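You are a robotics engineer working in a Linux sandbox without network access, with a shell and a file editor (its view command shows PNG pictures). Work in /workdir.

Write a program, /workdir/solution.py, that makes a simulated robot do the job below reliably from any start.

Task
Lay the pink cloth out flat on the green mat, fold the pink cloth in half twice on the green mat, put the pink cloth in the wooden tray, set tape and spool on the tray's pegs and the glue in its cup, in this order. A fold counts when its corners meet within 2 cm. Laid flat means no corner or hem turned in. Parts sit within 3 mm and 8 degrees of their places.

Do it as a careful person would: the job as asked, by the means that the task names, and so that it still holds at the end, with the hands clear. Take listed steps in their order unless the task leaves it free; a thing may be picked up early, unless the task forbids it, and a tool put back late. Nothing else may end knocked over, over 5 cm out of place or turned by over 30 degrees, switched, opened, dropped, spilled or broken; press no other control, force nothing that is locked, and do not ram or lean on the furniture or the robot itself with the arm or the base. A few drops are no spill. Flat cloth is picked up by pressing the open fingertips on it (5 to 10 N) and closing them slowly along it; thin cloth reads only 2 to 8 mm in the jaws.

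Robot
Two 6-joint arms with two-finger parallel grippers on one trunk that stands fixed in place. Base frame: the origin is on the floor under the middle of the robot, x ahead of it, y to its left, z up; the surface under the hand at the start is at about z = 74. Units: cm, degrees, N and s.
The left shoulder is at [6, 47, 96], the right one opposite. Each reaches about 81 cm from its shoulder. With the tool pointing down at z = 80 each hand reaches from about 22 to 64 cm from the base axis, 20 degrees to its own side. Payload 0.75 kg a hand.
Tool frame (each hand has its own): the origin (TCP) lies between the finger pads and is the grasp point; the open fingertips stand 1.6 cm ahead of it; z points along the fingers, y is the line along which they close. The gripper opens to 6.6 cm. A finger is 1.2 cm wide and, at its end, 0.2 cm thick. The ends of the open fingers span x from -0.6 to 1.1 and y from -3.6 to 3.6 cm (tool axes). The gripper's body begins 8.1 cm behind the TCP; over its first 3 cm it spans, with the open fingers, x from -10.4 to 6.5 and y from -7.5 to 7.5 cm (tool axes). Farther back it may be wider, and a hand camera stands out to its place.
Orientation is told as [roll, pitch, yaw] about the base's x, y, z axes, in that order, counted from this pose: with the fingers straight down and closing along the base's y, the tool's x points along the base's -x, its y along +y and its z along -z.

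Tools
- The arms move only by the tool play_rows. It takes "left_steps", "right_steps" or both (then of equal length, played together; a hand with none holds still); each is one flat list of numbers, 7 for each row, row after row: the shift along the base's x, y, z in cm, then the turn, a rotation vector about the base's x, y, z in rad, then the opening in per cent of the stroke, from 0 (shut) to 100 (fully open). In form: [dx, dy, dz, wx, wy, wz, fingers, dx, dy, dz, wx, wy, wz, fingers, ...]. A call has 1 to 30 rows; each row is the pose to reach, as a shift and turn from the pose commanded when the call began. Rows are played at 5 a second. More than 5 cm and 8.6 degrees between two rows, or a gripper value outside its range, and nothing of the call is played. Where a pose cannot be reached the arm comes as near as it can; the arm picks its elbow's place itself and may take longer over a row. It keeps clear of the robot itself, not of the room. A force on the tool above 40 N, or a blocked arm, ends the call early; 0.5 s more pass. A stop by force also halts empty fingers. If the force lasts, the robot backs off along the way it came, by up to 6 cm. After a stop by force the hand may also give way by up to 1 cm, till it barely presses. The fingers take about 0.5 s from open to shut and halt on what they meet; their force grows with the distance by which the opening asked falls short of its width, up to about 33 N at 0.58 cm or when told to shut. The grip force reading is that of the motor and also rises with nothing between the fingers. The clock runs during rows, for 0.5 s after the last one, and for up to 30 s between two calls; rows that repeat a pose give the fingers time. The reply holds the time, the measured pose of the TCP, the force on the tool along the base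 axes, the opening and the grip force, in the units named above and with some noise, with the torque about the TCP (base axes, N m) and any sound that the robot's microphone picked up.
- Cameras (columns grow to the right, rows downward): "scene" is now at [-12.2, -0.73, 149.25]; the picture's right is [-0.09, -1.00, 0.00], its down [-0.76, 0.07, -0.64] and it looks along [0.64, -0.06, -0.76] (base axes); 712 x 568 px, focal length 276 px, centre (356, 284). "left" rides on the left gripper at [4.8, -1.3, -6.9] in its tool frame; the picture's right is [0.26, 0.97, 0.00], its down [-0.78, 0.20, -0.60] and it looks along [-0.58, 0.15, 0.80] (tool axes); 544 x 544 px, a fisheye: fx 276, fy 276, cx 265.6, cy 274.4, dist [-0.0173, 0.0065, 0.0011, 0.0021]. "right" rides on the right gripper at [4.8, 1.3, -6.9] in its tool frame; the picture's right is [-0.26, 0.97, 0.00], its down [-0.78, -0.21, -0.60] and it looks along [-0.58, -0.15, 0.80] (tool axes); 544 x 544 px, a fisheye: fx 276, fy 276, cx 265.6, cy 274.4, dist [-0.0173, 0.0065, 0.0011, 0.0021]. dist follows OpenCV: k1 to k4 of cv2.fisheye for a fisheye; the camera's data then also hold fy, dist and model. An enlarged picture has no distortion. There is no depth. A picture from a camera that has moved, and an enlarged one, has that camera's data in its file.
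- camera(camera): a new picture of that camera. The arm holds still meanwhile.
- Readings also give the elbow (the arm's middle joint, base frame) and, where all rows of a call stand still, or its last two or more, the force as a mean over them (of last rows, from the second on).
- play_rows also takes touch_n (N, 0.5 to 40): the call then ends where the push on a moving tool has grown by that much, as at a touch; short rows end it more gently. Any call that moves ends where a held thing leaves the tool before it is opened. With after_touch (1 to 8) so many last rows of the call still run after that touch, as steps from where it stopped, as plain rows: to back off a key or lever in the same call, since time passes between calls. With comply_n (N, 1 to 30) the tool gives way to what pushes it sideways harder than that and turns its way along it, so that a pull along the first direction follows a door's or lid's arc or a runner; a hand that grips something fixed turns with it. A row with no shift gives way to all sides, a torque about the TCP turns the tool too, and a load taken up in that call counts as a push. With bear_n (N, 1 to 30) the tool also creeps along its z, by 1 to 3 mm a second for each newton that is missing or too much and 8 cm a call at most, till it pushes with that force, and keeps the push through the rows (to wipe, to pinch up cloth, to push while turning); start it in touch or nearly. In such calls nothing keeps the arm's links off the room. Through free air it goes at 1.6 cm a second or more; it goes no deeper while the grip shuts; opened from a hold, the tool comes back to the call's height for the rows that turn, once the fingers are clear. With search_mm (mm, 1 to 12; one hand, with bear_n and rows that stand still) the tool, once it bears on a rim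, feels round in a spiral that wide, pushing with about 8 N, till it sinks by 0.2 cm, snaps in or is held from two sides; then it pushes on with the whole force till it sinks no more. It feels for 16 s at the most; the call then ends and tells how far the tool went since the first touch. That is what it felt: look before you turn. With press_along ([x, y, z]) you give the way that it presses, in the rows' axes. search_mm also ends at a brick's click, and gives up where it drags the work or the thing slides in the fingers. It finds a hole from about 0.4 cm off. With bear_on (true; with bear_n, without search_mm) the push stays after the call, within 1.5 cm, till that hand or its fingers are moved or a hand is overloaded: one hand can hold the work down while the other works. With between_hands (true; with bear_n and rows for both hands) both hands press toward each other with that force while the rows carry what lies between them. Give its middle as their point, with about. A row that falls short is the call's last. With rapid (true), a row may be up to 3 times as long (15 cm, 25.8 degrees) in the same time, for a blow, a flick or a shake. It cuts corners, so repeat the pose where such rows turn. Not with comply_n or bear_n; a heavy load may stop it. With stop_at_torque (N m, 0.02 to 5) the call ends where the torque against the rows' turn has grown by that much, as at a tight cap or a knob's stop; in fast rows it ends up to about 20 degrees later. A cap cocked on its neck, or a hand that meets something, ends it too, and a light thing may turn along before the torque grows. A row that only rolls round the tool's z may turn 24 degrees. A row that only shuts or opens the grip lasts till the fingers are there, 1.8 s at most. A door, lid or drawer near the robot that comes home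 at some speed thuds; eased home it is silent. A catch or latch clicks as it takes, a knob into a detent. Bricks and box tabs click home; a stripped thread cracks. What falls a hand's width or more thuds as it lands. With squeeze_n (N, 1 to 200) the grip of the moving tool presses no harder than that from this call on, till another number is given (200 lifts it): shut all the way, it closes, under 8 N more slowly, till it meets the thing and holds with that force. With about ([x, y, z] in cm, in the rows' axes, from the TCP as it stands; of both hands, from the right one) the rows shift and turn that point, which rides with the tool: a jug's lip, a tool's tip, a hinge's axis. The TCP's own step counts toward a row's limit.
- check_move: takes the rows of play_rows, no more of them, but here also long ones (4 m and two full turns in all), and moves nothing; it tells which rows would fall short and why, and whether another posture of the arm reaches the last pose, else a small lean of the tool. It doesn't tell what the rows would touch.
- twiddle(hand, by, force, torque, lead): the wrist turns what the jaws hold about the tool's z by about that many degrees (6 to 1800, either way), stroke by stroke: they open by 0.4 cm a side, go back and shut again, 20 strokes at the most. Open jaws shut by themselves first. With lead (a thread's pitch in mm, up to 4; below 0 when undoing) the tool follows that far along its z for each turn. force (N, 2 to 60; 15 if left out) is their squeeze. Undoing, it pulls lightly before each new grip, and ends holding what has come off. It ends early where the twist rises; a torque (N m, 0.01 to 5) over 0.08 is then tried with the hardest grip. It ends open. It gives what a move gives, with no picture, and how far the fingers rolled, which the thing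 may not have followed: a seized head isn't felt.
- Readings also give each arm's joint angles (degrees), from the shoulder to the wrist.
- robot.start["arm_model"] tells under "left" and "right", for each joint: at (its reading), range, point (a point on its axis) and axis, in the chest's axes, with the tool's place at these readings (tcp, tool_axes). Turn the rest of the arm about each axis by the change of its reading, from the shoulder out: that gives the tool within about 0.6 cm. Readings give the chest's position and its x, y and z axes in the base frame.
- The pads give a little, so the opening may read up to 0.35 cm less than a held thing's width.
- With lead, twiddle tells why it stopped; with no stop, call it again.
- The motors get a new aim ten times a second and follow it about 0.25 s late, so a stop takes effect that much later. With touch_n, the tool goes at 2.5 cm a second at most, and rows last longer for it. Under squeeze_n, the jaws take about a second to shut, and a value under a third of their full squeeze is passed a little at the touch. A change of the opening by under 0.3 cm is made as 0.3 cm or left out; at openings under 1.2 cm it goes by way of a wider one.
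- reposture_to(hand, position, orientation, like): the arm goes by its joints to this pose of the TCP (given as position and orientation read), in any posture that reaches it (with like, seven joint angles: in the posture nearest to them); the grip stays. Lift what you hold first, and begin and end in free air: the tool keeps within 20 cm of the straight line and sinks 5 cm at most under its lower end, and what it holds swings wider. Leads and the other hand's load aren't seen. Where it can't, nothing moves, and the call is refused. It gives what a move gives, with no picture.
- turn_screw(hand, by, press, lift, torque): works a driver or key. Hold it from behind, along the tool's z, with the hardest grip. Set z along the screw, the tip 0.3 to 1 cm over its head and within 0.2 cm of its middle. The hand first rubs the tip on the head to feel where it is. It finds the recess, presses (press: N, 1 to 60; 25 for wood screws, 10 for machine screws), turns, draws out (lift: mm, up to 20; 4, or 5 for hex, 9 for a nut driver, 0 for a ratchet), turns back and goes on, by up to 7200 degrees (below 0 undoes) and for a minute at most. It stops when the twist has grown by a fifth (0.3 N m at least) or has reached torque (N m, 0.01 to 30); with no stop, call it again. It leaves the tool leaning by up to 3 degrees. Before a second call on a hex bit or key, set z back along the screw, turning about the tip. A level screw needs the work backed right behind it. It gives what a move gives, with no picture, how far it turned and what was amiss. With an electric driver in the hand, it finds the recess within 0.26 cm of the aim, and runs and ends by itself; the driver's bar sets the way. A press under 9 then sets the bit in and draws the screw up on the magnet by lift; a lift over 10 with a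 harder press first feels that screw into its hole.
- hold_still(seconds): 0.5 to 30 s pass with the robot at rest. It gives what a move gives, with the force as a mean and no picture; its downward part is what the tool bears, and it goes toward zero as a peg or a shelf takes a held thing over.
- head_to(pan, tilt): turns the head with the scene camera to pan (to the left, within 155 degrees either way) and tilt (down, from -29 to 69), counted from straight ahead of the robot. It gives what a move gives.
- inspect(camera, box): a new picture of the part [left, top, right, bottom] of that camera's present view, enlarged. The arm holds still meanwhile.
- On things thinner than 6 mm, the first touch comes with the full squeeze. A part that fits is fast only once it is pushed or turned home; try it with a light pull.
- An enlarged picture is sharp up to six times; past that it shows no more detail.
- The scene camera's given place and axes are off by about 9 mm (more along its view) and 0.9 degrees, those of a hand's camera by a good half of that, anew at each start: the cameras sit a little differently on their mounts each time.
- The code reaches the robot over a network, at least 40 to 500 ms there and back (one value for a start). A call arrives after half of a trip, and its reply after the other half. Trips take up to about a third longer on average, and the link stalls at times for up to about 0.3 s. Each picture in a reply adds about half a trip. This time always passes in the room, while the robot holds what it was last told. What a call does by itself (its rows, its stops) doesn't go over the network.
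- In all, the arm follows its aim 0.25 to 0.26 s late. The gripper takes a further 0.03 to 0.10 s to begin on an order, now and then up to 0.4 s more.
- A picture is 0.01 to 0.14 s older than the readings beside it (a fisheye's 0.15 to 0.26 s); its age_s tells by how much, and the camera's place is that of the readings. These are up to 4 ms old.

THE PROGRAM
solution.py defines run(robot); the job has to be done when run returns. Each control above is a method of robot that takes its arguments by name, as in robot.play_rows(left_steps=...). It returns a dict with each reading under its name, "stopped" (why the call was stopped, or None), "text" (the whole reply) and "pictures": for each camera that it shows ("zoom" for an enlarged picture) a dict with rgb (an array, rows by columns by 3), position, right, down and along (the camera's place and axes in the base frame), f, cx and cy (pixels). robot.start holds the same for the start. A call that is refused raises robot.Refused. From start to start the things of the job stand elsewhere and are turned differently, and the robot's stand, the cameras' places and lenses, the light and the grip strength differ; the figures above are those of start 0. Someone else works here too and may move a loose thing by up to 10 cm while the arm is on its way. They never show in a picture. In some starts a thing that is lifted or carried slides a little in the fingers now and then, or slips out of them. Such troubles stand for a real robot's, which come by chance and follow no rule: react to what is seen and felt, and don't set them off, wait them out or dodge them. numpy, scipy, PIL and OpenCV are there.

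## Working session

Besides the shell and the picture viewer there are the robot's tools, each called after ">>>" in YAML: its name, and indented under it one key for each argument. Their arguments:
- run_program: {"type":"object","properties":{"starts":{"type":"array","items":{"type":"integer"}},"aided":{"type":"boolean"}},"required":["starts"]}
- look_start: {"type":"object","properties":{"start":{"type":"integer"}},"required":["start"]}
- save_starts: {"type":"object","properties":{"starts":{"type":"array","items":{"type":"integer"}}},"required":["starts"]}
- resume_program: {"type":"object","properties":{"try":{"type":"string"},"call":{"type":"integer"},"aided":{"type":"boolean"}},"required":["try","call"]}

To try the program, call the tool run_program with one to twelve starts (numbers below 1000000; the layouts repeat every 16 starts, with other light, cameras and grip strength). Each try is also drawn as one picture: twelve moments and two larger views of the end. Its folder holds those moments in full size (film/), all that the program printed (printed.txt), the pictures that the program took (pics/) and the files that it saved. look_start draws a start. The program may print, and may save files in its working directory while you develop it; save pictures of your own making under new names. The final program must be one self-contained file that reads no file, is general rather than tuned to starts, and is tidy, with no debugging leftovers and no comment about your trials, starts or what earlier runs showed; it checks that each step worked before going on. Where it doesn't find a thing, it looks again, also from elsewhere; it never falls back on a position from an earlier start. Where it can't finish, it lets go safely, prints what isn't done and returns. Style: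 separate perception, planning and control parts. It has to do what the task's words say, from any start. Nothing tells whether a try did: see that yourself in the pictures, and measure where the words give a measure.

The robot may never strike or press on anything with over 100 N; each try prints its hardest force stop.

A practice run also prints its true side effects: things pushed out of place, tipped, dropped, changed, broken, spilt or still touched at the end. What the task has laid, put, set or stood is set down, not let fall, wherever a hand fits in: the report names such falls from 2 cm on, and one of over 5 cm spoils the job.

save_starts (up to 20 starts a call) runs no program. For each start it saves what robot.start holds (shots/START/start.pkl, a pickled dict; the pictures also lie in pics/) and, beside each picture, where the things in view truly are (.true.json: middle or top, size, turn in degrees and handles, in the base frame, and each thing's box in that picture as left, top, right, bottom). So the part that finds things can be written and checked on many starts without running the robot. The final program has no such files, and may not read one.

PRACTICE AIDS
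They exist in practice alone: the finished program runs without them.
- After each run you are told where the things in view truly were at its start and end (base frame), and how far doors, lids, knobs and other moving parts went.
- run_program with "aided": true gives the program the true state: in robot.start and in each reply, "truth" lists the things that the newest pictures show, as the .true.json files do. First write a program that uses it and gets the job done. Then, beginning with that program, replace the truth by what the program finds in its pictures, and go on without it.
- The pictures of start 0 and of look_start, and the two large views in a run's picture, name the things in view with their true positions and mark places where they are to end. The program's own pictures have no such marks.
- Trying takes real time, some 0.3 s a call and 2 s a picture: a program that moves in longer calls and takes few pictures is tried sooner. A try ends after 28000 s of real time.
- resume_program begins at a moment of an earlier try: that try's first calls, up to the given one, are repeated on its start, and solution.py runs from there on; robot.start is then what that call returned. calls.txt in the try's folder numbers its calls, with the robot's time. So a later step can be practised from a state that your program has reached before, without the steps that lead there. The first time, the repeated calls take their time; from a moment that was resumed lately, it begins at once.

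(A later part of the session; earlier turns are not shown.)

View /tmp/m.png

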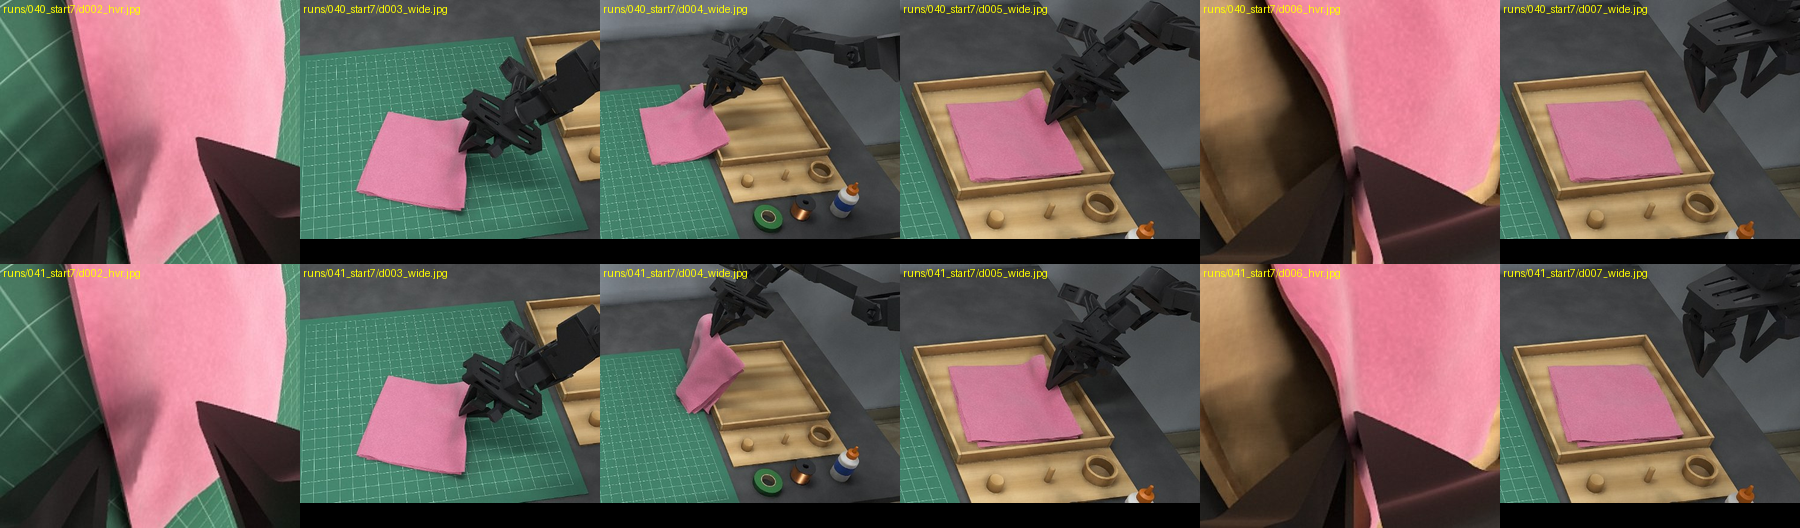

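```bash
cd /workdir; ls; wc -l src/*.py dev/*.py; cat src/10_base.py
```

```text
__pycache__
dev
old
pics
runs
shots
solution.py
src
start0
   287 src/10_base.py
   119 src/20_cloth_vision.py
   151 src/40_arm.py
    96 src/50_plan.py
   257 src/60_control.py
   258 src/70_spread.py
    35 dev/a1.py
    16 dev/a2.py
    42 dev/a3.py
    61 dev/a4.py
    16 dev/a5.py
    17 dev/a6.py
    11 dev/b1.py
    17 dev/brief.py
    35 dev/cam.py
    24 dev/e1.py
    30 dev/e2.py
    20 dev/e3.py
    22 dev/e4.py
    40 dev/grid.py
    15 dev/h1.py
    92 dev/harness.py
     9 dev/hooks.py
    79 dev/lib0.py
    11 dev/load.py
     9 dev/m1.py
    40 dev/mock.py
    13 dev/mont.py
     2 dev/r1.py
    27 dev/r2.py
    64 dev/r3.py
   261 dev/r4.py
   195 dev/r5.py
  2371 total
"""Spread, fold and stow a cloth, then set tape, spool and glue on the tray's fittings.

Parts: geometry, perception, arm model, planning, control, and the steps of the job.
Units are cm, degrees and N in the base frame; joint angles are in radians.
"""
import copy
import itertools
import math
from typing import NamedTuple

import cv2
import numpy as np
from scipy.optimize import least_squares
from scipy.spatial.transform import Rotation

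SIDES = ("left", "right")
OTHER = {"left": "right", "right": "left"}
SIGN = {"left": 1.0, "right": -1.0}
UP = np.array([0.0, 0.0, 1.0])

TABLE_Z = 74.0
MAT_Z = 74.2
MAT_HALF = 23.0                  # the mat's lines are 2 cm apart and end 2 cm inside its edge
CLOTH = 35.0                     # the side of the square cloth
STROKE = 6.6
TIP_AHEAD = 1.6                  # from the TCP to the fingertips
TIP_CORNER_X = 0.93              # tool x of the fingertip corner that the hand camera sees
TIPS = np.array([0.35, 0.0, TIP_AHEAD])
TOOL_DOWN = np.diag([-1.0, 1.0, -1.0])


class Trouble(Exception):
    """A step did not go as planned and has to be looked at again."""


# ======================================================================== geometry

def norm(v):
    return float(np.linalg.norm(v))


def unit(v):
    return np.asarray(v, float) / max(norm(v), 1e-9)


def wrap(angle, period=360.0):
    return (angle + period / 2) % period - period / 2


def bearing(v):
    return math.degrees(math.atan2(v[1], v[0]))


def toward(angle):
    return np.array([math.cos(math.radians(angle)), math.sin(math.radians(angle))])


def cross2(a, b):
    return a[..., 0] * b[..., 1] - a[..., 1] * b[..., 0]


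def at(xy, z):
    return np.array([xy[0], xy[1], z], float)


def turn(axes, angles):
    return Rotation.from_euler(axes, angles, degrees=True).as_matrix()


def turn_by(vector):
    return Rotation.from_rotvec(vector).as_matrix()


def turn_vector(matrix):
    return Rotation.from_matrix(matrix).as_rotvec()


class Frame(NamedTuple):
    """A place and heading on the table."""
    origin: np.ndarray
    yaw: float

    def to_base(self, local):
        return np.asarray(local, float) @ turn("z", self.yaw)[:2, :2].T + self.origin

    def to_local(self, xy):
        return (np.asarray(xy, float)[..., :2] - self.origin) @ turn("z", self.yaw)[:2, :2]


class View:
    """A picture with its camera's lens and pose."""

    def __init__(self, picture):
        self.rgb = np.ascontiguousarray(picture["rgb"])
        self.p = np.array(picture["position"], float)
        axes = np.array([picture["right"], picture["down"], picture["along"]], float).T
        self.R = Rotation.from_matrix(axes).as_matrix()
        self.f = float(picture["f"])
        self.centre = np.array([picture["cx"], picture["cy"]], float) - 0.5
        fisheye = picture.get("model") == "fisheye"
        self.lens = [*np.asarray(picture["dist"], float)[::-1], 1.0] if fisheye else None

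    def posed(self, p, R):
        view = copy.copy(self)
        view.p, view.R = p, R
        return view

    def rays(self, pixels):
        m = (np.asarray(pixels, float) - self.centre) / self.f
        radius = np.maximum(np.linalg.norm(m, axis=-1, keepdims=True), 1e-9)
        angle = np.arctan(radius)
        if self.lens is not None:
            for _ in range(8):
                angle = radius / np.polyval(self.lens, angle * angle)
        return np.concatenate([m / radius * np.sin(angle), np.cos(angle)], -1) @ self.R.T

    def on_level(self, pixels, z):
        rays = self.rays(pixels)
        return (self.p + rays * ((z - self.p[2]) / np.minimum(rays[..., 2:], -1e-3)))[..., :2]

    def pixels(self, points):
        q = (np.asarray(points, float) - self.p) @ self.R
        if self.lens is None:
            return q[..., :2] / np.maximum(q[..., 2:], 1e-3) * self.f + self.centre
        radius = np.maximum(np.linalg.norm(q[..., :2], axis=-1, keepdims=True), 1e-9)
        angle = np.arctan2(radius, q[..., 2:])
        return q[..., :2] / radius * angle * np.polyval(self.lens, angle * angle) * self.f + self.centre

    def sample(self, image, points):
        uv = self.pixels(points).astype(np.float32)
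        return cv2.remap(image, uv[..., 0], uv[..., 1], cv2.INTER_LINEAR)


class TopView:
    """A square of one level, redrawn from above: far is up and left is left."""

    def __init__(self, view, centre, half, z, cell=0.1):
        self.corner, self.cell = np.asarray(centre[:2], float) + half, cell
        steps = np.arange(int(2 * half / cell)) * cell
        x, y = np.meshgrid(self.corner[0] - steps, self.corner[1] - steps, indexing="ij")
        self.points = np.stack([x, y, np.full_like(x, z)], -1)
        self.rgb = view.sample(view.rgb, self.points)

    def to_base(self, pixels):
        return self.corner - np.asarray(pixels, float)[..., ::-1] * self.cell

    def to_pixels(self, xy):
        return ((self.corner - np.asarray(xy, float)[..., :2]) / self.cell)[..., ::-1]


# ======================================================================== perception: mat and fingers

def colour_mask(rgb, hues, saturation, value, blur=1.0):
    """Pixels with a hue (0 to 180, may wrap round) in this range and enough colour and light."""
    h, s, v = cv2.split(cv2.cvtColor(cv2.GaussianBlur(rgb, (0, 0), blur), cv2.COLOR_RGB2HSV))
    within = (h.astype(int) - hues[0]) % 180 <= (hues[1] - hues[0]) % 180
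    return (within & (s >= saturation) & (v >= value)).astype(np.uint8)


def disc(size):
    return cv2.getStructuringElement(cv2.MORPH_ELLIPSE, (size, size))


def largest_contour(mask):
    contours, _ = cv2.findContours(mask, cv2.RETR_EXTERNAL, cv2.CHAIN_APPROX_NONE)
    return max(contours, key=cv2.contourArea) if contours else None


def mat_mask(rgb):
    return cv2.morphologyEx(colour_mask(rgb, (66, 95), 45, 35, 1.5), cv2.MORPH_CLOSE, disc(5))


def line_points(rgb):
    """Points on the mat's bright lines, with the lines' directions, in pixels."""
    light = np.log(cv2.GaussianBlur(rgb[..., :2].astype(np.float32).sum(2), (0, 0), 1.3) + 8)
    gx, gy = (cv2.Sobel(light, cv2.CV_32F, *order) / 8 for order in ((1, 0), (0, 1)))
    xx, xy, yy = (cv2.Sobel(light, cv2.CV_32F, *order) / 4 for order in ((2, 0), (1, 1), (0, 2)))
    spread = np.hypot((xx - yy) / 2, xy)
    across, along = (xx + yy) / 2 - spread, (xx + yy) / 2 + spread
    angle = 0.5 * np.arctan2(-2 * xy, yy - xx)
    offset = -(gx * np.cos(angle) + gy * np.sin(angle)) / np.minimum(across, -1e-6)
    crest = (across < -0.008) & (np.abs(along) < -0.25 * across) & (np.abs(offset) < 0.55)
    v, u = np.nonzero(crest & (cv2.erode(mat_mask(rgb), disc(11)) > 0))
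    keep = slice(None, None, max(1, len(u) // 2000))
    v, u = v[keep], u[keep]
    normal = np.c_[np.cos(angle[v, u]), np.sin(angle[v, u])]
    return np.c_[u, v] + normal * offset[v, u][:, None], normal[:, ::-1] * [1, -1]


def fit_grid(view, yaw, rough):
    """Camera pose from the mat's lines.

    Returns the camera's axes in the mat's frame, its place over the mat's middle modulo the
    2 cm pitch, and its height; None if too few lines fit. With rough, the given axes may be
    several degrees off.
    """
    pixels, tangents = line_points(view.rgb)
    to_mat = turn("z", -yaw)
    rays = view.rays(pixels) @ to_mat.T
    planes = np.cross(rays, view.rays(pixels + tangents) @ to_mat.T)
    steep = rays[:, 2] < -0.4
    rays, planes = rays[steep], planes[steep] / np.linalg.norm(planes[steep], axis=1, keepdims=True)
    if len(rays) < 150:
        return None

    def slant(w):
        turned = planes @ turn_by(w).T
        return turned[:, :2][np.arange(len(turned)), np.abs(turned[:, :2]).argmin(1)]

    w = np.zeros(3)
    for scale in (0.1, 0.03) if rough else ():
        w = least_squares(lambda w: np.r_[slant(w), 0.3 * w], w, loss="cauchy", f_scale=scale).x
    straight = np.abs(slant(w)) < 0.12
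    axis = np.abs((planes @ turn_by(w).T)[straight, :2]).argmax(1)
    rays = rays[straight]
    if min(axis.sum(), (1 - axis).sum()) < 50:
        return None
    weight = rays[:, 2] ** 2

    def slopes(w):
        turned = rays @ turn_by(w).T
        return turned[np.arange(len(rays)), axis] / -turned[:, 2]

    def misses(x):
        return wrap(x[5] * slopes(x[:3]) + x[3:5][axis] + 1.0, 2.0) * weight

    height = view.p[2] - MAT_Z
    heights = height + np.arange(-1.0, 1.0, 0.015) * (2.5 + 0.03 * height)
    waves = np.exp(1j * np.pi * heights[:, None] * slopes(w)) * weight
    sums = np.stack([waves[:, axis == k].sum(1) for k in (0, 1)], 1)
    best = np.abs(sums).sum(1).argmax()
    x = np.r_[w, 1.0 - np.angle(sums[best]) / np.pi, heights[best]]
    for scale in (0.2, 0.05):
        x = least_squares(misses, x, loss="cauchy", f_scale=scale).x
    if np.mean(np.abs(misses(x)) / weight < 0.15) < 0.8:
        return None
    return turn_by(x[:3]) @ to_mat @ view.R, x[3:5], x[5]


def find_mat(view):
    """The mat's frame, from its far and side edges: the robot may hide the near one."""
    top = TopView(view, (50.0, 0.0), 60.0, MAT_Z, 0.15)
    contour = largest_contour(cv2.morphologyEx(mat_mask(top.rgb), cv2.MORPH_OPEN, disc(15)))
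    if contour is None or cv2.contourArea(contour) * top.cell ** 2 < 1.5 * MAT_HALF ** 2:
        return None
    edge = top.to_base(contour[:, 0]).astype(np.float32)
    box = cv2.boxPoints(cv2.minAreaRect(edge))
    axes = Frame(np.zeros(2), wrap(bearing(box[1] - box[0]), 90.0))
    local = axes.to_local(edge)
    middle = [local[:, 0].max() - MAT_HALF, (local[:, 1].max() + local[:, 1].min()) / 2]
    return Frame(axes.to_base(middle), axes.yaw)


def locate_on_mat(view, mat):
    """The view with the camera pose that the mat's lines and edges give, or None."""
    fit = fit_grid(view, mat.yaw, rough=True)
    if fit is None:
        return None
    R, phase, height = fit
    guess = mat.to_local(view.p)
    guess = guess + wrap(phase - guess, 2.0)
    pixels = np.mgrid[4:view.rgb.shape[1]:4, 4:view.rgb.shape[0]:4].reshape(2, -1).T
    green = mat_mask(view.rgb)[pixels[:, 1], pixels[:, 0]] > 0
    lit = green | (view.rgb[pixels[:, 1], pixels[:, 0]].max(1) > 45)
    ground = view.posed(at(guess, height), R).on_level(pixels[lit], 0.0)
    shifts = np.array(list(itertools.product((-4.0, -2.0, 0.0, 2.0, 4.0), repeat=2)))
    wrong = [np.sum((np.abs(ground + s).max(1) < MAT_HALF) != green[lit]) + 3 * s @ s for s in shifts]
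    place = mat.to_base(guess + shifts[np.argmin(wrong)])
    return view.posed(at(place, MAT_Z + height), turn("z", mat.yaw) @ R)


def find_fingertips(view):
    """Pixels of the two open fingertips' corners; the view is posed in the tool frame."""
    light = np.log(cv2.GaussianBlur(view.rgb[..., 1], (0, 0), 0.8).astype(np.float32) + 12)
    light = np.clip((light - 2.4) * 80, 0, 255).astype(np.uint8)
    tips = []
    for sign in (-1, 1):
        corner = np.array([TIP_CORNER_X, sign * STROKE / 2, TIP_AHEAD])
        start = view.pixels(corner).round().astype(int) - 55
        window = light[start[1]:start[1] + 110, start[0]:start[0] + 110]
        _, dark = cv2.threshold(window, 0, 1, cv2.THRESH_BINARY_INV + cv2.THRESH_OTSU)
        edge = largest_contour(dark)[:, 0] + start
        outward = unit(view.pixels(corner + [0.1, -0.05 * sign, 0.05]) - view.pixels(corner))
        reach = edge @ outward
        tips.append(edge[reach > reach.max() - 1.0].mean(0) + 1.5 * outward)
    return np.array(tips)
```

```bash
cd /workdir; cat src/20_cloth_vision.py src/40_arm.py
```

```text
# ======================================================================== perception: cloth

CLOTH_Z = MAT_Z + 0.3


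class Corner(NamedTuple):
    xy: np.ndarray
    inward: np.ndarray
    angle: float


def cloth_mask(rgb):
    return cv2.morphologyEx(colour_mask(rgb, (156, 3), 45, 70), cv2.MORPH_OPEN, disc(3))


class Outline:
    """The cloth's silhouette on the table, as evenly spaced points, counter-clockwise."""
    PITCH = 0.2

    def __init__(self, points):
        if cv2.contourArea(points.astype(np.float32), oriented=True) < 0:
            points = points[::-1]
        loop = np.vstack([points, points[:1]])
        run = np.r_[0.0, np.cumsum(np.linalg.norm(np.diff(loop, axis=0), axis=1))]
        steps = np.arange(0.0, run[-1], self.PITCH)
        self.points = np.c_[np.interp(steps, run, loop[:, 0]), np.interp(steps, run, loop[:, 1])]
        self.area = cv2.contourArea(self.points.astype(np.float32))
        self.middle = cv2.minAreaRect(self.points.astype(np.float32))[0] * np.ones(2)

    def depth(self, xy):
        """How far inside the outline a point lies; below zero outside."""
        return cv2.pointPolygonTest(self.points.astype(np.float32), (float(xy[0]), float(xy[1])), True)

    def legs(self, length):
        k = int(length / self.PITCH)
        return np.roll(self.points, -k, 0) - self.points, np.roll(self.points, k, 0) - self.points

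    def angles(self, length):
        ahead, behind = self.legs(length)
        return np.degrees(np.arctan2(cross2(ahead, behind), (ahead * behind).sum(1))) % 360.0

    def corner_at(self, index):
        ahead = self.legs(3.5)[0][index]
        angle = self.angles(3.5)[index]
        return Corner(self.points[index], toward(bearing(ahead) + angle / 2), angle)

    def corners(self, widest=135.0):
        angles = (self.angles(1.2) + self.angles(2.6)) / 2
        least = np.min([np.roll(angles, k) for k in range(-10, 11)], 0)
        return [self.corner_at(i) for i in np.nonzero((angles == least) & (angles < widest))[0]]

    def farthest(self, score):
        """The corner at the point with the highest score."""
        return self.corner_at(int(np.argmax(score(self.points))))


def trace(top, mask):
    contour = largest_contour(mask)
    if contour is None or cv2.contourArea(contour) * top.cell ** 2 < 40.0:
        return None
    return Outline(top.to_base(cv2.approxPolyDP(contour, 1.0, True)[:, 0]))


def find_cloth(view, centre, half):
    top = TopView(view, centre, half, CLOTH_Z)
    return trace(top, cloth_mask(top.rgb))


def refine_cloth(outline, view, sees):
    """The outline, redrawn from a closer view at those points that this view sees."""
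    top = TopView(view, outline.middle, 36.0, CLOTH_Z)
    known = cv2.fillPoly(np.zeros(top.rgb.shape[:2], np.uint8), [top.to_pixels(outline.points).round().astype(int)], 1)
    return trace(top, cv2.morphologyEx(np.where(sees(top.points), cloth_mask(top.rgb), known), cv2.MORPH_OPEN, disc(3)))


class Hem(NamedTuple):
    """Two corners that look like the ends of one hem; the cloth lies to the left of the way between them."""
    first: Corner
    second: Corner
    doubt: float


def find_hems(outline):
    hems = []
    for first, second in itertools.permutations(outline.corners(), 2):
        chord = second.xy - first.xy
        outside = cross2(outline.points - first.xy, unit(chord)).max()
        slants = (wrap(bearing(first.inward) - bearing(chord) - 45.0),
                  wrap(bearing(second.inward) - bearing(chord) - 135.0))
        inside = -outline.depth(first.xy + chord / 2)
        if CLOTH - 11.0 < norm(chord) < CLOTH + 2.5 and max(outside, inside) < 4.5 and max(np.abs(slants)) < 45.0:
            doubt = (abs(norm(chord) - CLOTH) + outside + max(inside, 0.0) + sum(np.abs(slants)) / 15.0
                     + (abs(first.angle - 90.0) + abs(second.angle - 90.0)) / 15.0)
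            hems.append(Hem(first, second, doubt))
    return sorted(hems, key=lambda hem: hem.doubt)


class Sheet:
    """An outline taken as a rectangle that lies square to the mat."""
    DIAGONALS = np.array([[1, 1], [-1, 1], [-1, -1], [1, -1]])

    def __init__(self, outline, mat):
        self.outline = outline
        local = mat.to_local(outline.points)
        ends = [int(np.argmax(local @ way)) for way in self.DIAGONALS]
        self.corners = [outline.corner_at(i) for i in ends]      # far left, near left, near right, far right
        points = outline.points[ends]
        chords = np.roll(points, -1, 0) - points
        self.sides = np.linalg.norm(chords, axis=1)
        self.diagonals = np.linalg.norm(points[:2] - points[2:], axis=1)
        hems = np.split(np.roll(outline.points, -ends[0], 0), (np.array(ends[1:]) - ends[0]) % len(local))
        self.dents = np.array([cross2(unit(c), h - p).max(initial=0.0) for c, h, p in zip(chords, hems, points)])
        self.margin = MAT_HALF - np.abs(local).max()
        self.cover = outline.area / CLOTH ** 2

    def is_flat(self):
        return (self.cover > 0.93 and self.sides.min() > CLOTH - 2.5 and self.dents.max() < 1.8
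                and self.diagonals.min() > CLOTH * math.sqrt(2) - 2.8 and self.margin > 0.0)

# ======================================================================== arm model

class Place(NamedTuple):
    """Where a hand is to be: its fingertips, its front's heading, and the fingers' tilt to the front and left."""
    p: np.ndarray
    heading: float
    tilt: float = 0.0
    roll: float = 0.0

    def moved(self, shift):
        return self._replace(p=self.p + shift)

    def at_height(self, z):
        return self._replace(p=at(self.p, z))


class Arm:
    """Kinematics of one arm, and the errors of its readings as learnt from views of the mat."""

    # Joint zeros (6), give under gravity (3), base shift (3), camera shift (3) and turn (3).
    USUAL = np.r_[np.radians([0, 1.0, -1.2, 0, 0, 0, -0.6, 1.9, 0.0]), np.zeros(9)]
    SPREAD = np.r_[np.radians([1.5, 1, 1, 4, 3, 4, 0.3, 0.4, 0.3]), 1.5, 1.5, 0.3, 0.7, 0.7, 0.9,
                   np.radians([0.4, 0.4, 0.4])]
    FRICTION = np.radians([0.22, 0.68, 0.52, 0.3, 0.42, 0.28])
    WRIST_REACH = 58.3
    MOST_SPIN = 145.0

    def __init__(self, side, start):
        model = start["arm_model"][side]
        points = np.array(model["point"], float)
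        self.shoulder = np.array(start["chest position"], float) + points[1]
        self.upper, self.fore = norm(points[3] - points[1]), norm(points[5] - points[3])
        self.hand = norm(np.array(model["tcp"]) - points[5])
        self.side = side
        p, R = self.read_pose(start)
        camera = View(start["pictures"][side])
        self.mount_p, self.mount_R = R.T @ (camera.p - p), R.T @ camera.R
        self.errors = self.USUAL.copy()
        self.sightings, self.tip_rays = [], []

    def read_pose(self, reply):
        return (np.array(reply[self.side + "_position"], float),
                turn("xyz", reply[self.side + "_orientation"]) @ TOOL_DOWN)

    def forward(self, q):
        q = np.asarray(q, float)
        waist, upper, fore = q[..., 0], q[..., 1], q[..., 1] + q[..., 2]
        R = (Rotation.from_euler("ZY", np.stack([waist, fore], -1))
             * Rotation.from_euler("ZYZ", q[..., 3:])).as_matrix()
        out = self.upper * np.sin(upper) + self.fore * np.sin(fore)
        rise = self.upper * np.cos(upper) + self.fore * np.cos(fore)
        wrist = self.shoulder + np.stack([out * np.cos(waist), out * np.sin(waist), rise], -1)
        return wrist + self.hand * R[..., 2], R

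    def inverse(self, p, R):
        wrist = p - self.hand * R[:, 2] - self.shoulder
        a, b = self.upper, self.fore
        d = min(norm(wrist), a + b - 0.3)
        waist = math.atan2(wrist[1], wrist[0])
        upper = math.atan2(norm(wrist[:2]), wrist[2]) - math.acos((a * a + d * d - b * b) / (2 * a * d))
        elbow = math.pi - math.acos((a * a + b * b - d * d) / (2 * a * b))
        forearm = Rotation.from_euler("ZY", [waist, upper + elbow])
        return np.r_[waist, upper, elbow, (forearm.inv() * Rotation.from_matrix(R)).as_euler("ZYZ")]

    def deviation(self, q, errors):
        """True minus read joint angles."""
        fore = q[..., 1] + q[..., 2]
        hand = 8.0 * np.sin(fore + q[..., 4])
        elbow = self.fore * np.sin(fore) + hand
        shoulder = self.upper * np.sin(q[..., 1]) + elbow
        zero = np.zeros_like(hand)
        give = np.stack([zero, errors[6] * shoulder, errors[7] * elbow, zero, errors[8] * hand, zero], -1)
        return errors[:6] + give / 50.0

    def true_pose(self, q, errors=None):
        errors = self.errors if errors is None else errors
        p, R = self.forward(q + self.deviation(q, errors))
        return p + errors[9:12], R

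    def camera_pose(self, q, errors):
        p, R = self.true_pose(q, errors)
        return p + R @ (self.mount_p + errors[12:15]), R @ turn_by(errors[15:]) @ self.mount_R

    def joints_for(self, place):
        """The joint readings at which the hand truly is at this place."""
        R = self.rotation(place)
        q = self.inverse(place.p - R @ TIPS - self.errors[9:12], R)
        return q - self.deviation(q, self.errors)

    def joints_at(self, view):
        R = view.R @ self.mount_R.T
        return self.inverse(view.p - R @ self.mount_p, R)

    def corrected(self, view):
        return view.posed(*self.camera_pose(self.joints_at(view), self.errors))

    def learn_fingertips(self, view):
        in_tool = view.posed(self.mount_p, self.mount_R)
        self.tip_rays.append(in_tool.rays(find_fingertips(in_tool)))

    def learn(self, view, located):
        """Take in one picture whose true camera pose is known, and fit the errors anew."""
        self.sightings.append((self.joints_at(view), located.p, located.R))
        q, places, axes = (np.array(column) for column in zip(*self.sightings))
        tips = np.array([[TIP_CORNER_X, sign * STROKE / 2, TIP_AHEAD] for sign in (-1, 1)])
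        rays = np.median(self.tip_rays, 0) if self.tip_rays else np.zeros((2, 3))

        def misfit(x):
            errors = self.USUAL + x * self.SPREAD
            p, R = self.camera_pose(q, errors)
            tip_miss = np.cross(rays @ turn_by(errors[15:]).T, tips - self.mount_p - errors[12:15])
            return np.r_[(p - places).ravel() / 0.06, turn_vector(R @ axes.transpose(0, 2, 1)).ravel() / 0.002,
                         tip_miss.ravel() / 0.03, x]

        start = (self.errors - self.USUAL) / self.SPREAD
        self.errors = self.USUAL + least_squares(misfit, start, loss="soft_l1", f_scale=3.0).x * self.SPREAD

    def azimuth(self, p):
        return bearing(np.asarray(p[:2]) - self.shoulder[:2])

    def spin(self, p, heading):
        return wrap(heading - self.azimuth(p))

    def allowed(self, place):
        """The place with the nearest heading that the wrist's last joint can take."""
        spin = np.clip(self.spin(place.p, place.heading), -self.MOST_SPIN, self.MOST_SPIN)
        return place._replace(heading=self.azimuth(place.p) + spin)

    def overreach(self, p, fingers):
        """How far the wrist would be beyond its reach with the fingers pointing this way."""
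        wrist = p - (self.hand + TIP_AHEAD) * fingers - self.errors[9:12]
        return np.linalg.norm(wrist - self.shoulder, axis=-1) - self.WRIST_REACH

    def rotation(self, place):
        """The tool's axes at a place, leaning outward by as much as the reach demands."""
        R = turn("ZYX", [place.heading, -place.tilt, place.roll]) @ TOOL_DOWN
        if self.overreach(place.p, R[:, 2]) <= 0:
            return R
        axis = at(toward(self.azimuth(place.p) - 90.0), 0.0)
        leans = turn_by(np.radians(np.arange(0.0, 85.0, 0.5))[:, None] * axis) @ R
        beyond = np.maximum(self.overreach(place.p, leans[:, :, 2]), 0.0)
        return leans[beyond.argmin()]

    def level_tilt(self, p, heading):
        """The least tilt that reaches p with both fingertips equally high, or None."""
        for tilt in sorted(range(-34, 45, 2), key=abs):
            if self.overreach(p, turn("ZY", [heading, -tilt]) @ -UP) <= -0.2:
                return float(tilt)
        return None
```

```bash
cd /workdir; cat src/50_plan.py src/60_control.py
```

```text
# ======================================================================== planning

PINCH_WIDTH = 6.0
ALONG_HEMS = (0, 20, -20, 45, -45, 180, 135, -135, 90, -90)
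ACROSS_EDGE = (90, -90, 70, -70, 110, -110)


class Pinch(NamedTuple):
    """Fingertips pressed on the cloth round a point; the hand slides along while they shut.

    swing is the hand's heading less the direction in which the cloth leaves it.
    """
    place: Place
    middle: np.ndarray
    width: float
    swing: float
    slide: np.ndarray = np.zeros(2)

    def contacts(self):
        across = toward(self.place.heading + 90.0) * self.width / 2
        return np.array([self.middle + across, self.middle - across])


def pinch_at(arm, middle, heading, swing=0.0, width=PINCH_WIDTH):
    """The pinch whose fingertips' lowest edge is at this point, or None if it is out of reach."""
    tilt = arm.level_tilt(at(middle, MAT_Z + 3.0), heading)
    if tilt is None or abs(arm.spin(middle, heading)) > Arm.MOST_SPIN:
        return None
    edge = turn("ZY", [heading, -tilt]) @ TOOL_DOWN @ [0.55 * np.clip(tilt / 6.0, -1.0, 1.0), 0.0, 0.0]
    return Pinch(Place(at(middle, MAT_Z) - edge, heading, tilt), middle, width, swing)


def plan_pinch(arm, corner, swings=ALONG_HEMS):
    """The best pinch next to a corner, or None.

    The fingers close across the corner's bisector with both tips on the cloth, or along it
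    with the outer tip just off the cloth.
    """
    half_angle = math.radians(np.clip(corner.angle, 70.0, 140.0) / 2)
    options = []
    for rank, swing in enumerate(swings):
        across = abs(math.cos(math.radians(swing))) * PINCH_WIDTH / 2
        along = abs(math.sin(math.radians(swing))) * PINCH_WIDTH / 2
        inset = -0.6 if swings is ACROSS_EDGE else across / math.tan(half_angle) + 0.85 / math.sin(half_angle)
        pinch = pinch_at(arm, corner.xy + corner.inward * (along + inset), bearing(corner.inward) + swing, swing)
        if pinch:
            options.append((6.0 * rank + abs(pinch.place.tilt), rank, pinch))
    return min(options)[2] if options else None


def heap_corners(outline):
    """Corners of a heap; sharp ones that stand out come first."""
    return sorted(outline.corners(150.0), key=lambda c: max(c.angle, 55.0) - 3.0 * norm(c.xy - outline.middle))


def shoulders(outline, grip, sign):
    """Where the folds that run from a held corner meet the far hems; first that on the trail's side of this sign."""
    points = outline.points - grip
    length = np.linalg.norm(points, axis=1)
    aside = sign * cross2(unit(points[length.argmax()]), points)
    usable = (length > 24.0) & (length < CLOTH + 1.0)
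    return [outline.farthest(lambda _: np.where(usable, way * aside + 0.15 * length, -99.0)) for way in (1, -1)]


def trailing_corners(outline, grip, other):
    """Corners of a cloth laid down from two hands; those next to the first hand's corner come first."""
    along = unit(other - grip)
    depth = np.abs(cross2(along, outline.points - grip))

    def rank(corner):
        offset = corner.xy - grip
        return (-abs(cross2(along, offset)) + 0.35 * (offset @ along) + max(corner.angle - 100.0, 0.0) / 15.0
                + 2.0 * max(norm(offset) - CLOTH - 1.0, 0.0))

    corners = [c for c in outline.corners(155.0) if norm(c.xy - grip) > 19.0
               and abs(cross2(along, c.xy - grip)) > 0.6 * depth.max()]
    return sorted(corners, key=rank)


def share_hems(outline, arms):
    """For each hem within reach, which hand takes which end; clear hems and near ones come first."""
    shares = []
    for hem in find_hems(outline) if outline.area > 0.42 * CLOTH ** 2 else ():
        way = bearing(hem.second.xy - hem.first.xy)
        ends = dict(zip(SIDES, (hem.first, hem.second) if way < 0 else (hem.second, hem.first)))
        if abs(abs(way) - 90.0) < 60.0 and all(plan_pinch(arms[side], end) for side, end in ends.items()):
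            shares.append((hem.doubt + (2.5 if way > 0 else 0.0), ends))
    return [ends for _, ends in sorted(shares, key=lambda share: share[0])]


def spread_middle(mat):
    """Where on the mat the open cloth is best within both arms' reach."""
    room = MAT_HALF - CLOTH / 2 - 2.0
    return mat.to_base(np.clip(mat.to_local([42.5, 0.0]), -room, room))

# ======================================================================== control

class Rig:
    """Moves the hands in true coordinates and takes calibrated pictures."""

    def __init__(self, robot):
        self.robot, self.reply = robot, robot.start
        self.arms = {side: Arm(side, robot.start) for side in SIDES}
        self.lag = {side: np.zeros(6) for side in SIDES}
        self.opening = {side: STROKE for side in SIDES}
        self.empty = {side: 0.0 for side in SIDES}
        self.aim = {}
        for side, arm in self.arms.items():
            p, R = arm.read_pose(robot.start)
            self.aim[side] = Place(p + R @ TIPS, bearing(-R[:, 0]))
        self.scene = self.given_scene = View(robot.start["pictures"]["scene"])
        self.mat = None

    # ---- readings

    def joints(self, side):
        arm = self.arms[side]
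        return arm.inverse(*arm.read_pose(self.reply))

    def pose(self, side):
        return self.arms[side].true_pose(self.joints(side))

    def place(self, side):
        return self.aim[side]._replace(p=self.tips(side))

    def tips(self, side):
        p, R = self.pose(side)
        return p + R @ TIPS

    def width(self, side):
        return self.reply[side + "_width"]

    # ---- pictures

    def scene_view(self, points):
        """An enlarged picture of the scene camera that shows these points."""
        pixels = self.scene.pixels(points)
        size = np.array(self.scene.rgb.shape[1::-1])
        box = np.r_[np.clip(pixels.min(0), 0, size - 20), np.clip(pixels.max(0), 20, size)]
        reply = self.robot.inspect(camera="scene", box=[int(v) for v in box])
        return View(reply["pictures"]["zoom"]).posed(self.scene.p, self.scene.R)

    def table_view(self, centre, half, height=5.0):
        half = np.broadcast_to(half, 2)
        return self.scene_view([at(centre[:2] + half * [i, j], z) for i in (-1, 1) for j in (-1, 1)
                                for z in (TABLE_Z, TABLE_Z + height)])

    def hand_view(self, side, learn=False):
        """A hand camera's picture; with learn, the mat in it also refines the arm's model."""
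        arm = self.arms[side]
        view = View(self.robot.camera(camera=side)["pictures"][side])
        if learn:
            guess = arm.corrected(view)
            located = locate_on_mat(guess, self.mat)
            if located and (len(arm.sightings) < 3 or norm(located.p - guess.p) < 1.0):
                if len(arm.tip_rays) < 5 and self.width(side) > STROKE - 0.1:
                    arm.learn_fingertips(view)
                arm.learn(view, located)
        return arm.corrected(view)

    # ---- motion

    def _leg(self, starts, ends, speed):
        """Joint readings for the rows of one straight leg, the same number for each hand."""
        spins = {s: [self.arms[s].spin(e.p, e.heading) for e in (starts[s], ends[s])] for s in ends}
        size = max(max(norm(ends[s].p - starts[s].p), abs(spins[s][1] - spins[s][0]) / 3,
                       norm(np.subtract(ends[s][2:], starts[s][2:])) / 3) for s in ends)
        shares = np.linspace(0.0, 1.0, 2 + int(size / 1.5))
        tracks, effort = {}, np.full(len(shares) - 1, 1e-6)
        for side, end in ends.items():
            arm, start, track = self.arms[side], starts[side], []
            for u in shares:
                p = start.p + u * (end.p - start.p)
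                heading = arm.azimuth(p) + np.interp(u, (0, 1), spins[side])
                lean = start[2:] + u * np.subtract(end[2:], start[2:])
                track.append(arm.joints_for(Place(p, heading, *lean)))
            tracks[side] = np.unwrap(track, axis=0)
            p, R = arm.forward(tracks[side])
            turns = np.linalg.norm(turn_vector(R[1:] @ R[:-1].transpose(0, 2, 1)), axis=1)
            effort = np.max([effort, np.linalg.norm(np.diff(p, axis=0), axis=1) / speed, np.degrees(turns) / 6.8], 0)
        run = np.r_[0.0, np.cumsum(effort)]
        marks = np.linspace(0.0, run[-1], math.ceil(run[-1]) + 1)
        return {s: np.array([np.interp(marks, run, joint) for joint in t.T]).T for s, t in tracks.items()}

    def _commands(self, side, track):
        """Commanded joints for a track, led ahead of it by each joint's friction band."""
        now = self.joints(side)
        fade = np.clip(1.0 - np.arange(len(track)) / min(len(track) - 1, 6), 0.0, 1.0)[:, None]
        track = track + fade * (now - track[0])
        lags, anchor = [self.lag[side]], now.copy()
        for q in track[1:]:
            moves = np.abs(q - anchor) > 0.001
            lags.append(np.where(moves, np.sign(q - anchor) * Arm.FRICTION, lags[-1]))
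            anchor[moves] = q[moves]
        self.lag[side] = lags[-1]
        return track + np.array(lags)

    def follow(self, paths, speed=3.6, settle=0, opening=None, may_stop=False, **options):
        """Moves one or both hands through lists of places; speed is in cm a row."""
        starts, legs = {side: self.place(side) for side in paths}, []
        for ends in zip(*paths.values()):
            ends = dict(zip(paths, ends))
            legs.append(self._leg(starts, ends, speed))
            starts = ends
        poses = {}
        for side in paths:
            track = np.vstack([legs[0][side][:1]] + [leg[side][1:] for leg in legs])
            poses[side] = self._commands(side, track)
            self.aim[side] = starts[side]
            if opening is not None:
                self.opening[side] = opening
        while self._too_long(poses).any():
            gaps = np.nonzero(self._too_long(poses))[0]
            poses = {s: np.insert(q, gaps + 1, (q[gaps] + q[gaps + 1]) / 2, 0) for s, q in poses.items()}
        poses = {s: self.arms[s].forward(np.vstack([q] + [q[-1:]] * settle)) for s, q in poses.items()}
        count = len(next(iter(poses.values()))[0]) - 1
        bounds = np.linspace(0, count, math.ceil(count / 30) + 1).round().astype(int)
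        for first, last in zip(bounds[:-1], bounds[1:]):
            rows = {side: np.c_[p[first + 1:last + 1] - p[first], turn_vector(R[first + 1:last + 1] @ R[first].T),
                                np.full(last - first, self.opening[side])] for side, (p, R) in poses.items()}
            stopped = self.play(rows, **options)
            if stopped:
                for side in paths:
                    self.lag[side] = np.zeros(6)
                    self.aim[side] = self.place(side)._replace(heading=bearing(self.pose(side)[1][:, 1]) - 90.0)
                if may_stop:
                    return stopped
                raise Trouble(stopped)
        return None

    def _too_long(self, commands):
        long = False
        for side, q in commands.items():
            p, R = self.arms[side].forward(q)
            turns = np.linalg.norm(turn_vector(R[1:] @ R[:-1].transpose(0, 2, 1)), axis=1)
            long = long | (np.linalg.norm(np.diff(p, axis=0), axis=1) > 4.9) | (np.degrees(turns) > 8.4)
        return long

    def play(self, rows, **options):
        """Plays rows whose last column is the opening in cm; returns why it stopped, if it did."""
        scale = [1, 1, 1, 1, 1, 1, 100.0 / STROKE]
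        steps = {side + "_steps": [round(float(v), 5) for v in (np.asarray(r) * scale).ravel()]
                 for side, r in rows.items()}
        self.reply = self.robot.play_rows(**steps, **options)
        return self.reply["stopped"]

    def go(self, side, *places, **options):
        return self.follow({side: places}, **options)

    def reach(self, side, place, tolerance, tries=3, speed=2.0):
        """Goes to a place and corrects until the hand is there."""
        for _ in range(tries):
            if norm(self.tips(side) - place.p) < tolerance:
                break
            self.go(side, place, settle=1, speed=speed)

    def fingers(self, sides, *openings, **options):
        """Works the fingers through these openings while the hands stand still."""
        for side in sides:
            self.opening[side] = openings[-1]
        return self.play({side: [[0, 0, 0, 0, 0, 0, w] for w in openings] for side in sides}, **options)

    def rest_place(self, side):
        p = at(self.arms[side].shoulder[:2] + 27.0 * toward(-SIGN[side] * 8.0), 102.0)
        return Place(p, self.arms[side].azimuth(p))

    def park(self, *sides):
        """Lifts open hands and takes them out of the scene camera's way."""
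        raised = {s: self.place(s).at_height(max(self.tips(s)[2], 86.0)) for s in sides}
        self.follow({s: [raised[s], self.rest_place(s)] for s in sides})

    def look_closely(self, spots):
        """Pictures of the hand cameras, each from where it sees its spot clear of the fingers."""
        paths = {}
        for side, spot in spots.items():
            above = spot.moved(self.arms[side].rotation(spot.moved(9.0 * UP)) @ [-3.5, 0.0, -9.5])
            now = self.place(side)
            level = max(above.p[2], TABLE_Z + 12.0)
            paths[side] = [now.at_height(max(now.p[2], level)), above.at_height(level + 1.0), above]
        self.follow(paths, opening=STROKE, settle=2)
        return {side: self.hand_view(side, learn=True) for side in spots}

    def clear_of_fingers(self, side, view, points):
        """Which points a hand's camera sees well, on its own side of the fingertips."""
        p, R = self.pose(side)
        normal = np.cross(R[:, 1], p + R @ [TIP_CORNER_X + 0.4, 0.0, TIP_AHEAD] - view.p)
        rays = points - view.p
        ahead = rays @ view.R[:, 2] / np.linalg.norm(rays, axis=-1)
        return (rays @ normal * (normal @ R[:, 0]) > 0) & (ahead > math.cos(0.92))

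    def press(self, slides, force, opening):
        """Presses the fingertips on the table; then the hands slide along it while the fingers go to this opening."""
        rows = {}
        for side, slide in slides.items():
            steps = 2 if max(map(norm, slides.values())) < 0.1 else 7
            shares = np.r_[np.zeros(12), np.linspace(0.0, 1.0, steps + 1)[1:], np.ones(2 if steps > 2 else 0)]
            widths = self.opening[side] + shares * (opening - self.opening[side])
            rows[side] = np.c_[np.outer(shares, slide), np.zeros((len(shares), 4)), widths]
            self.opening[side] = opening
        return self.play(rows, bear_n=force, press_along=[0, 0, -1])

    def pinch(self, pinches, force=6.0):
        """Presses the open fingertips on the cloth and shuts them along it."""
        above = {}
        for side, pinch in pinches.items():
            radial = pinch.middle - self.arms[side].shoulder[:2]
            drift = unit(radial) * np.interp(norm(radial), (30.0, 48.0), (0.0, 0.55))
            above[side] = pinch.place.moved(at(-drift, 0.6))
        self.follow({s: [p.moved(4.0 * UP), p] for s, p in above.items()}, speed=2.0, settle=1,
                    opening=max(pinch.width for pinch in pinches.values()))
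        for side, place in above.items():
            self.reach(side, place, 0.4, tries=1)
        self.press({side: pinch.slide for side, pinch in pinches.items()}, force, 0.0)

    def holds(self, side):
        return self.opening[side] == 0.0 and self.width(side) > self.empty[side] + 0.105

    # ---- calibration

    def calibrate(self):
        """Ties the scene camera and both arms to the mat, whose lines give true poses."""
        self.follow({side: [self.rest_place(side)] for side in SIDES}, opening=0.0, settle=3)
        self.empty = {side: self.width(side) for side in SIDES}
        self.scene = self.given_scene = View(self.robot.camera(camera="scene")["pictures"]["scene"])
        mat = find_mat(self.scene)
        if mat is None:
            raise Trouble("the mat is not in view")
        view = self.table_view(mat.origin, MAT_HALF + 4.0, 0.0)
        mat = find_mat(view) or mat
        fit = fit_grid(view, mat.yaw, rough=False)
        if fit is not None:
            R, phase, height = fit
            view = view.posed(at(view.p, MAT_Z + height), turn("z", mat.yaw) @ R)
            mat = mat._replace(origin=(find_mat(view) or mat).origin)
            mat = mat._replace(origin=mat.to_base(wrap(mat.to_local(view.p) - phase, 2.0)))
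            self.scene = self.scene.posed(view.p, view.R)
        self.mat = mat
        near = ((-15, 16, 86, 0), (-14, 17, 82, 55), (6, 17, 83, -10), (-3, 4, 84, -35))
        turns = {"left": (0, 1, 2, 3), "right": (3, 2, 1, 0)}
        for step in range(4):
            paths = {}
            for side in SIDES:
                x, y, z, spin = near[turns[side][step]]
                p = at(mat.to_base([x, SIGN[side] * y]), z)
                paths[side] = [Place(p, self.arms[side].azimuth(p) + SIGN[side] * spin)]
            self.follow(paths, opening=STROKE, settle=2)
            for side in SIDES:
                self.hand_view(side, learn=True)
        if min(len(arm.sightings) for arm in self.arms.values()) < 2:
            raise Trouble("the hand cameras do not see the mat")
```

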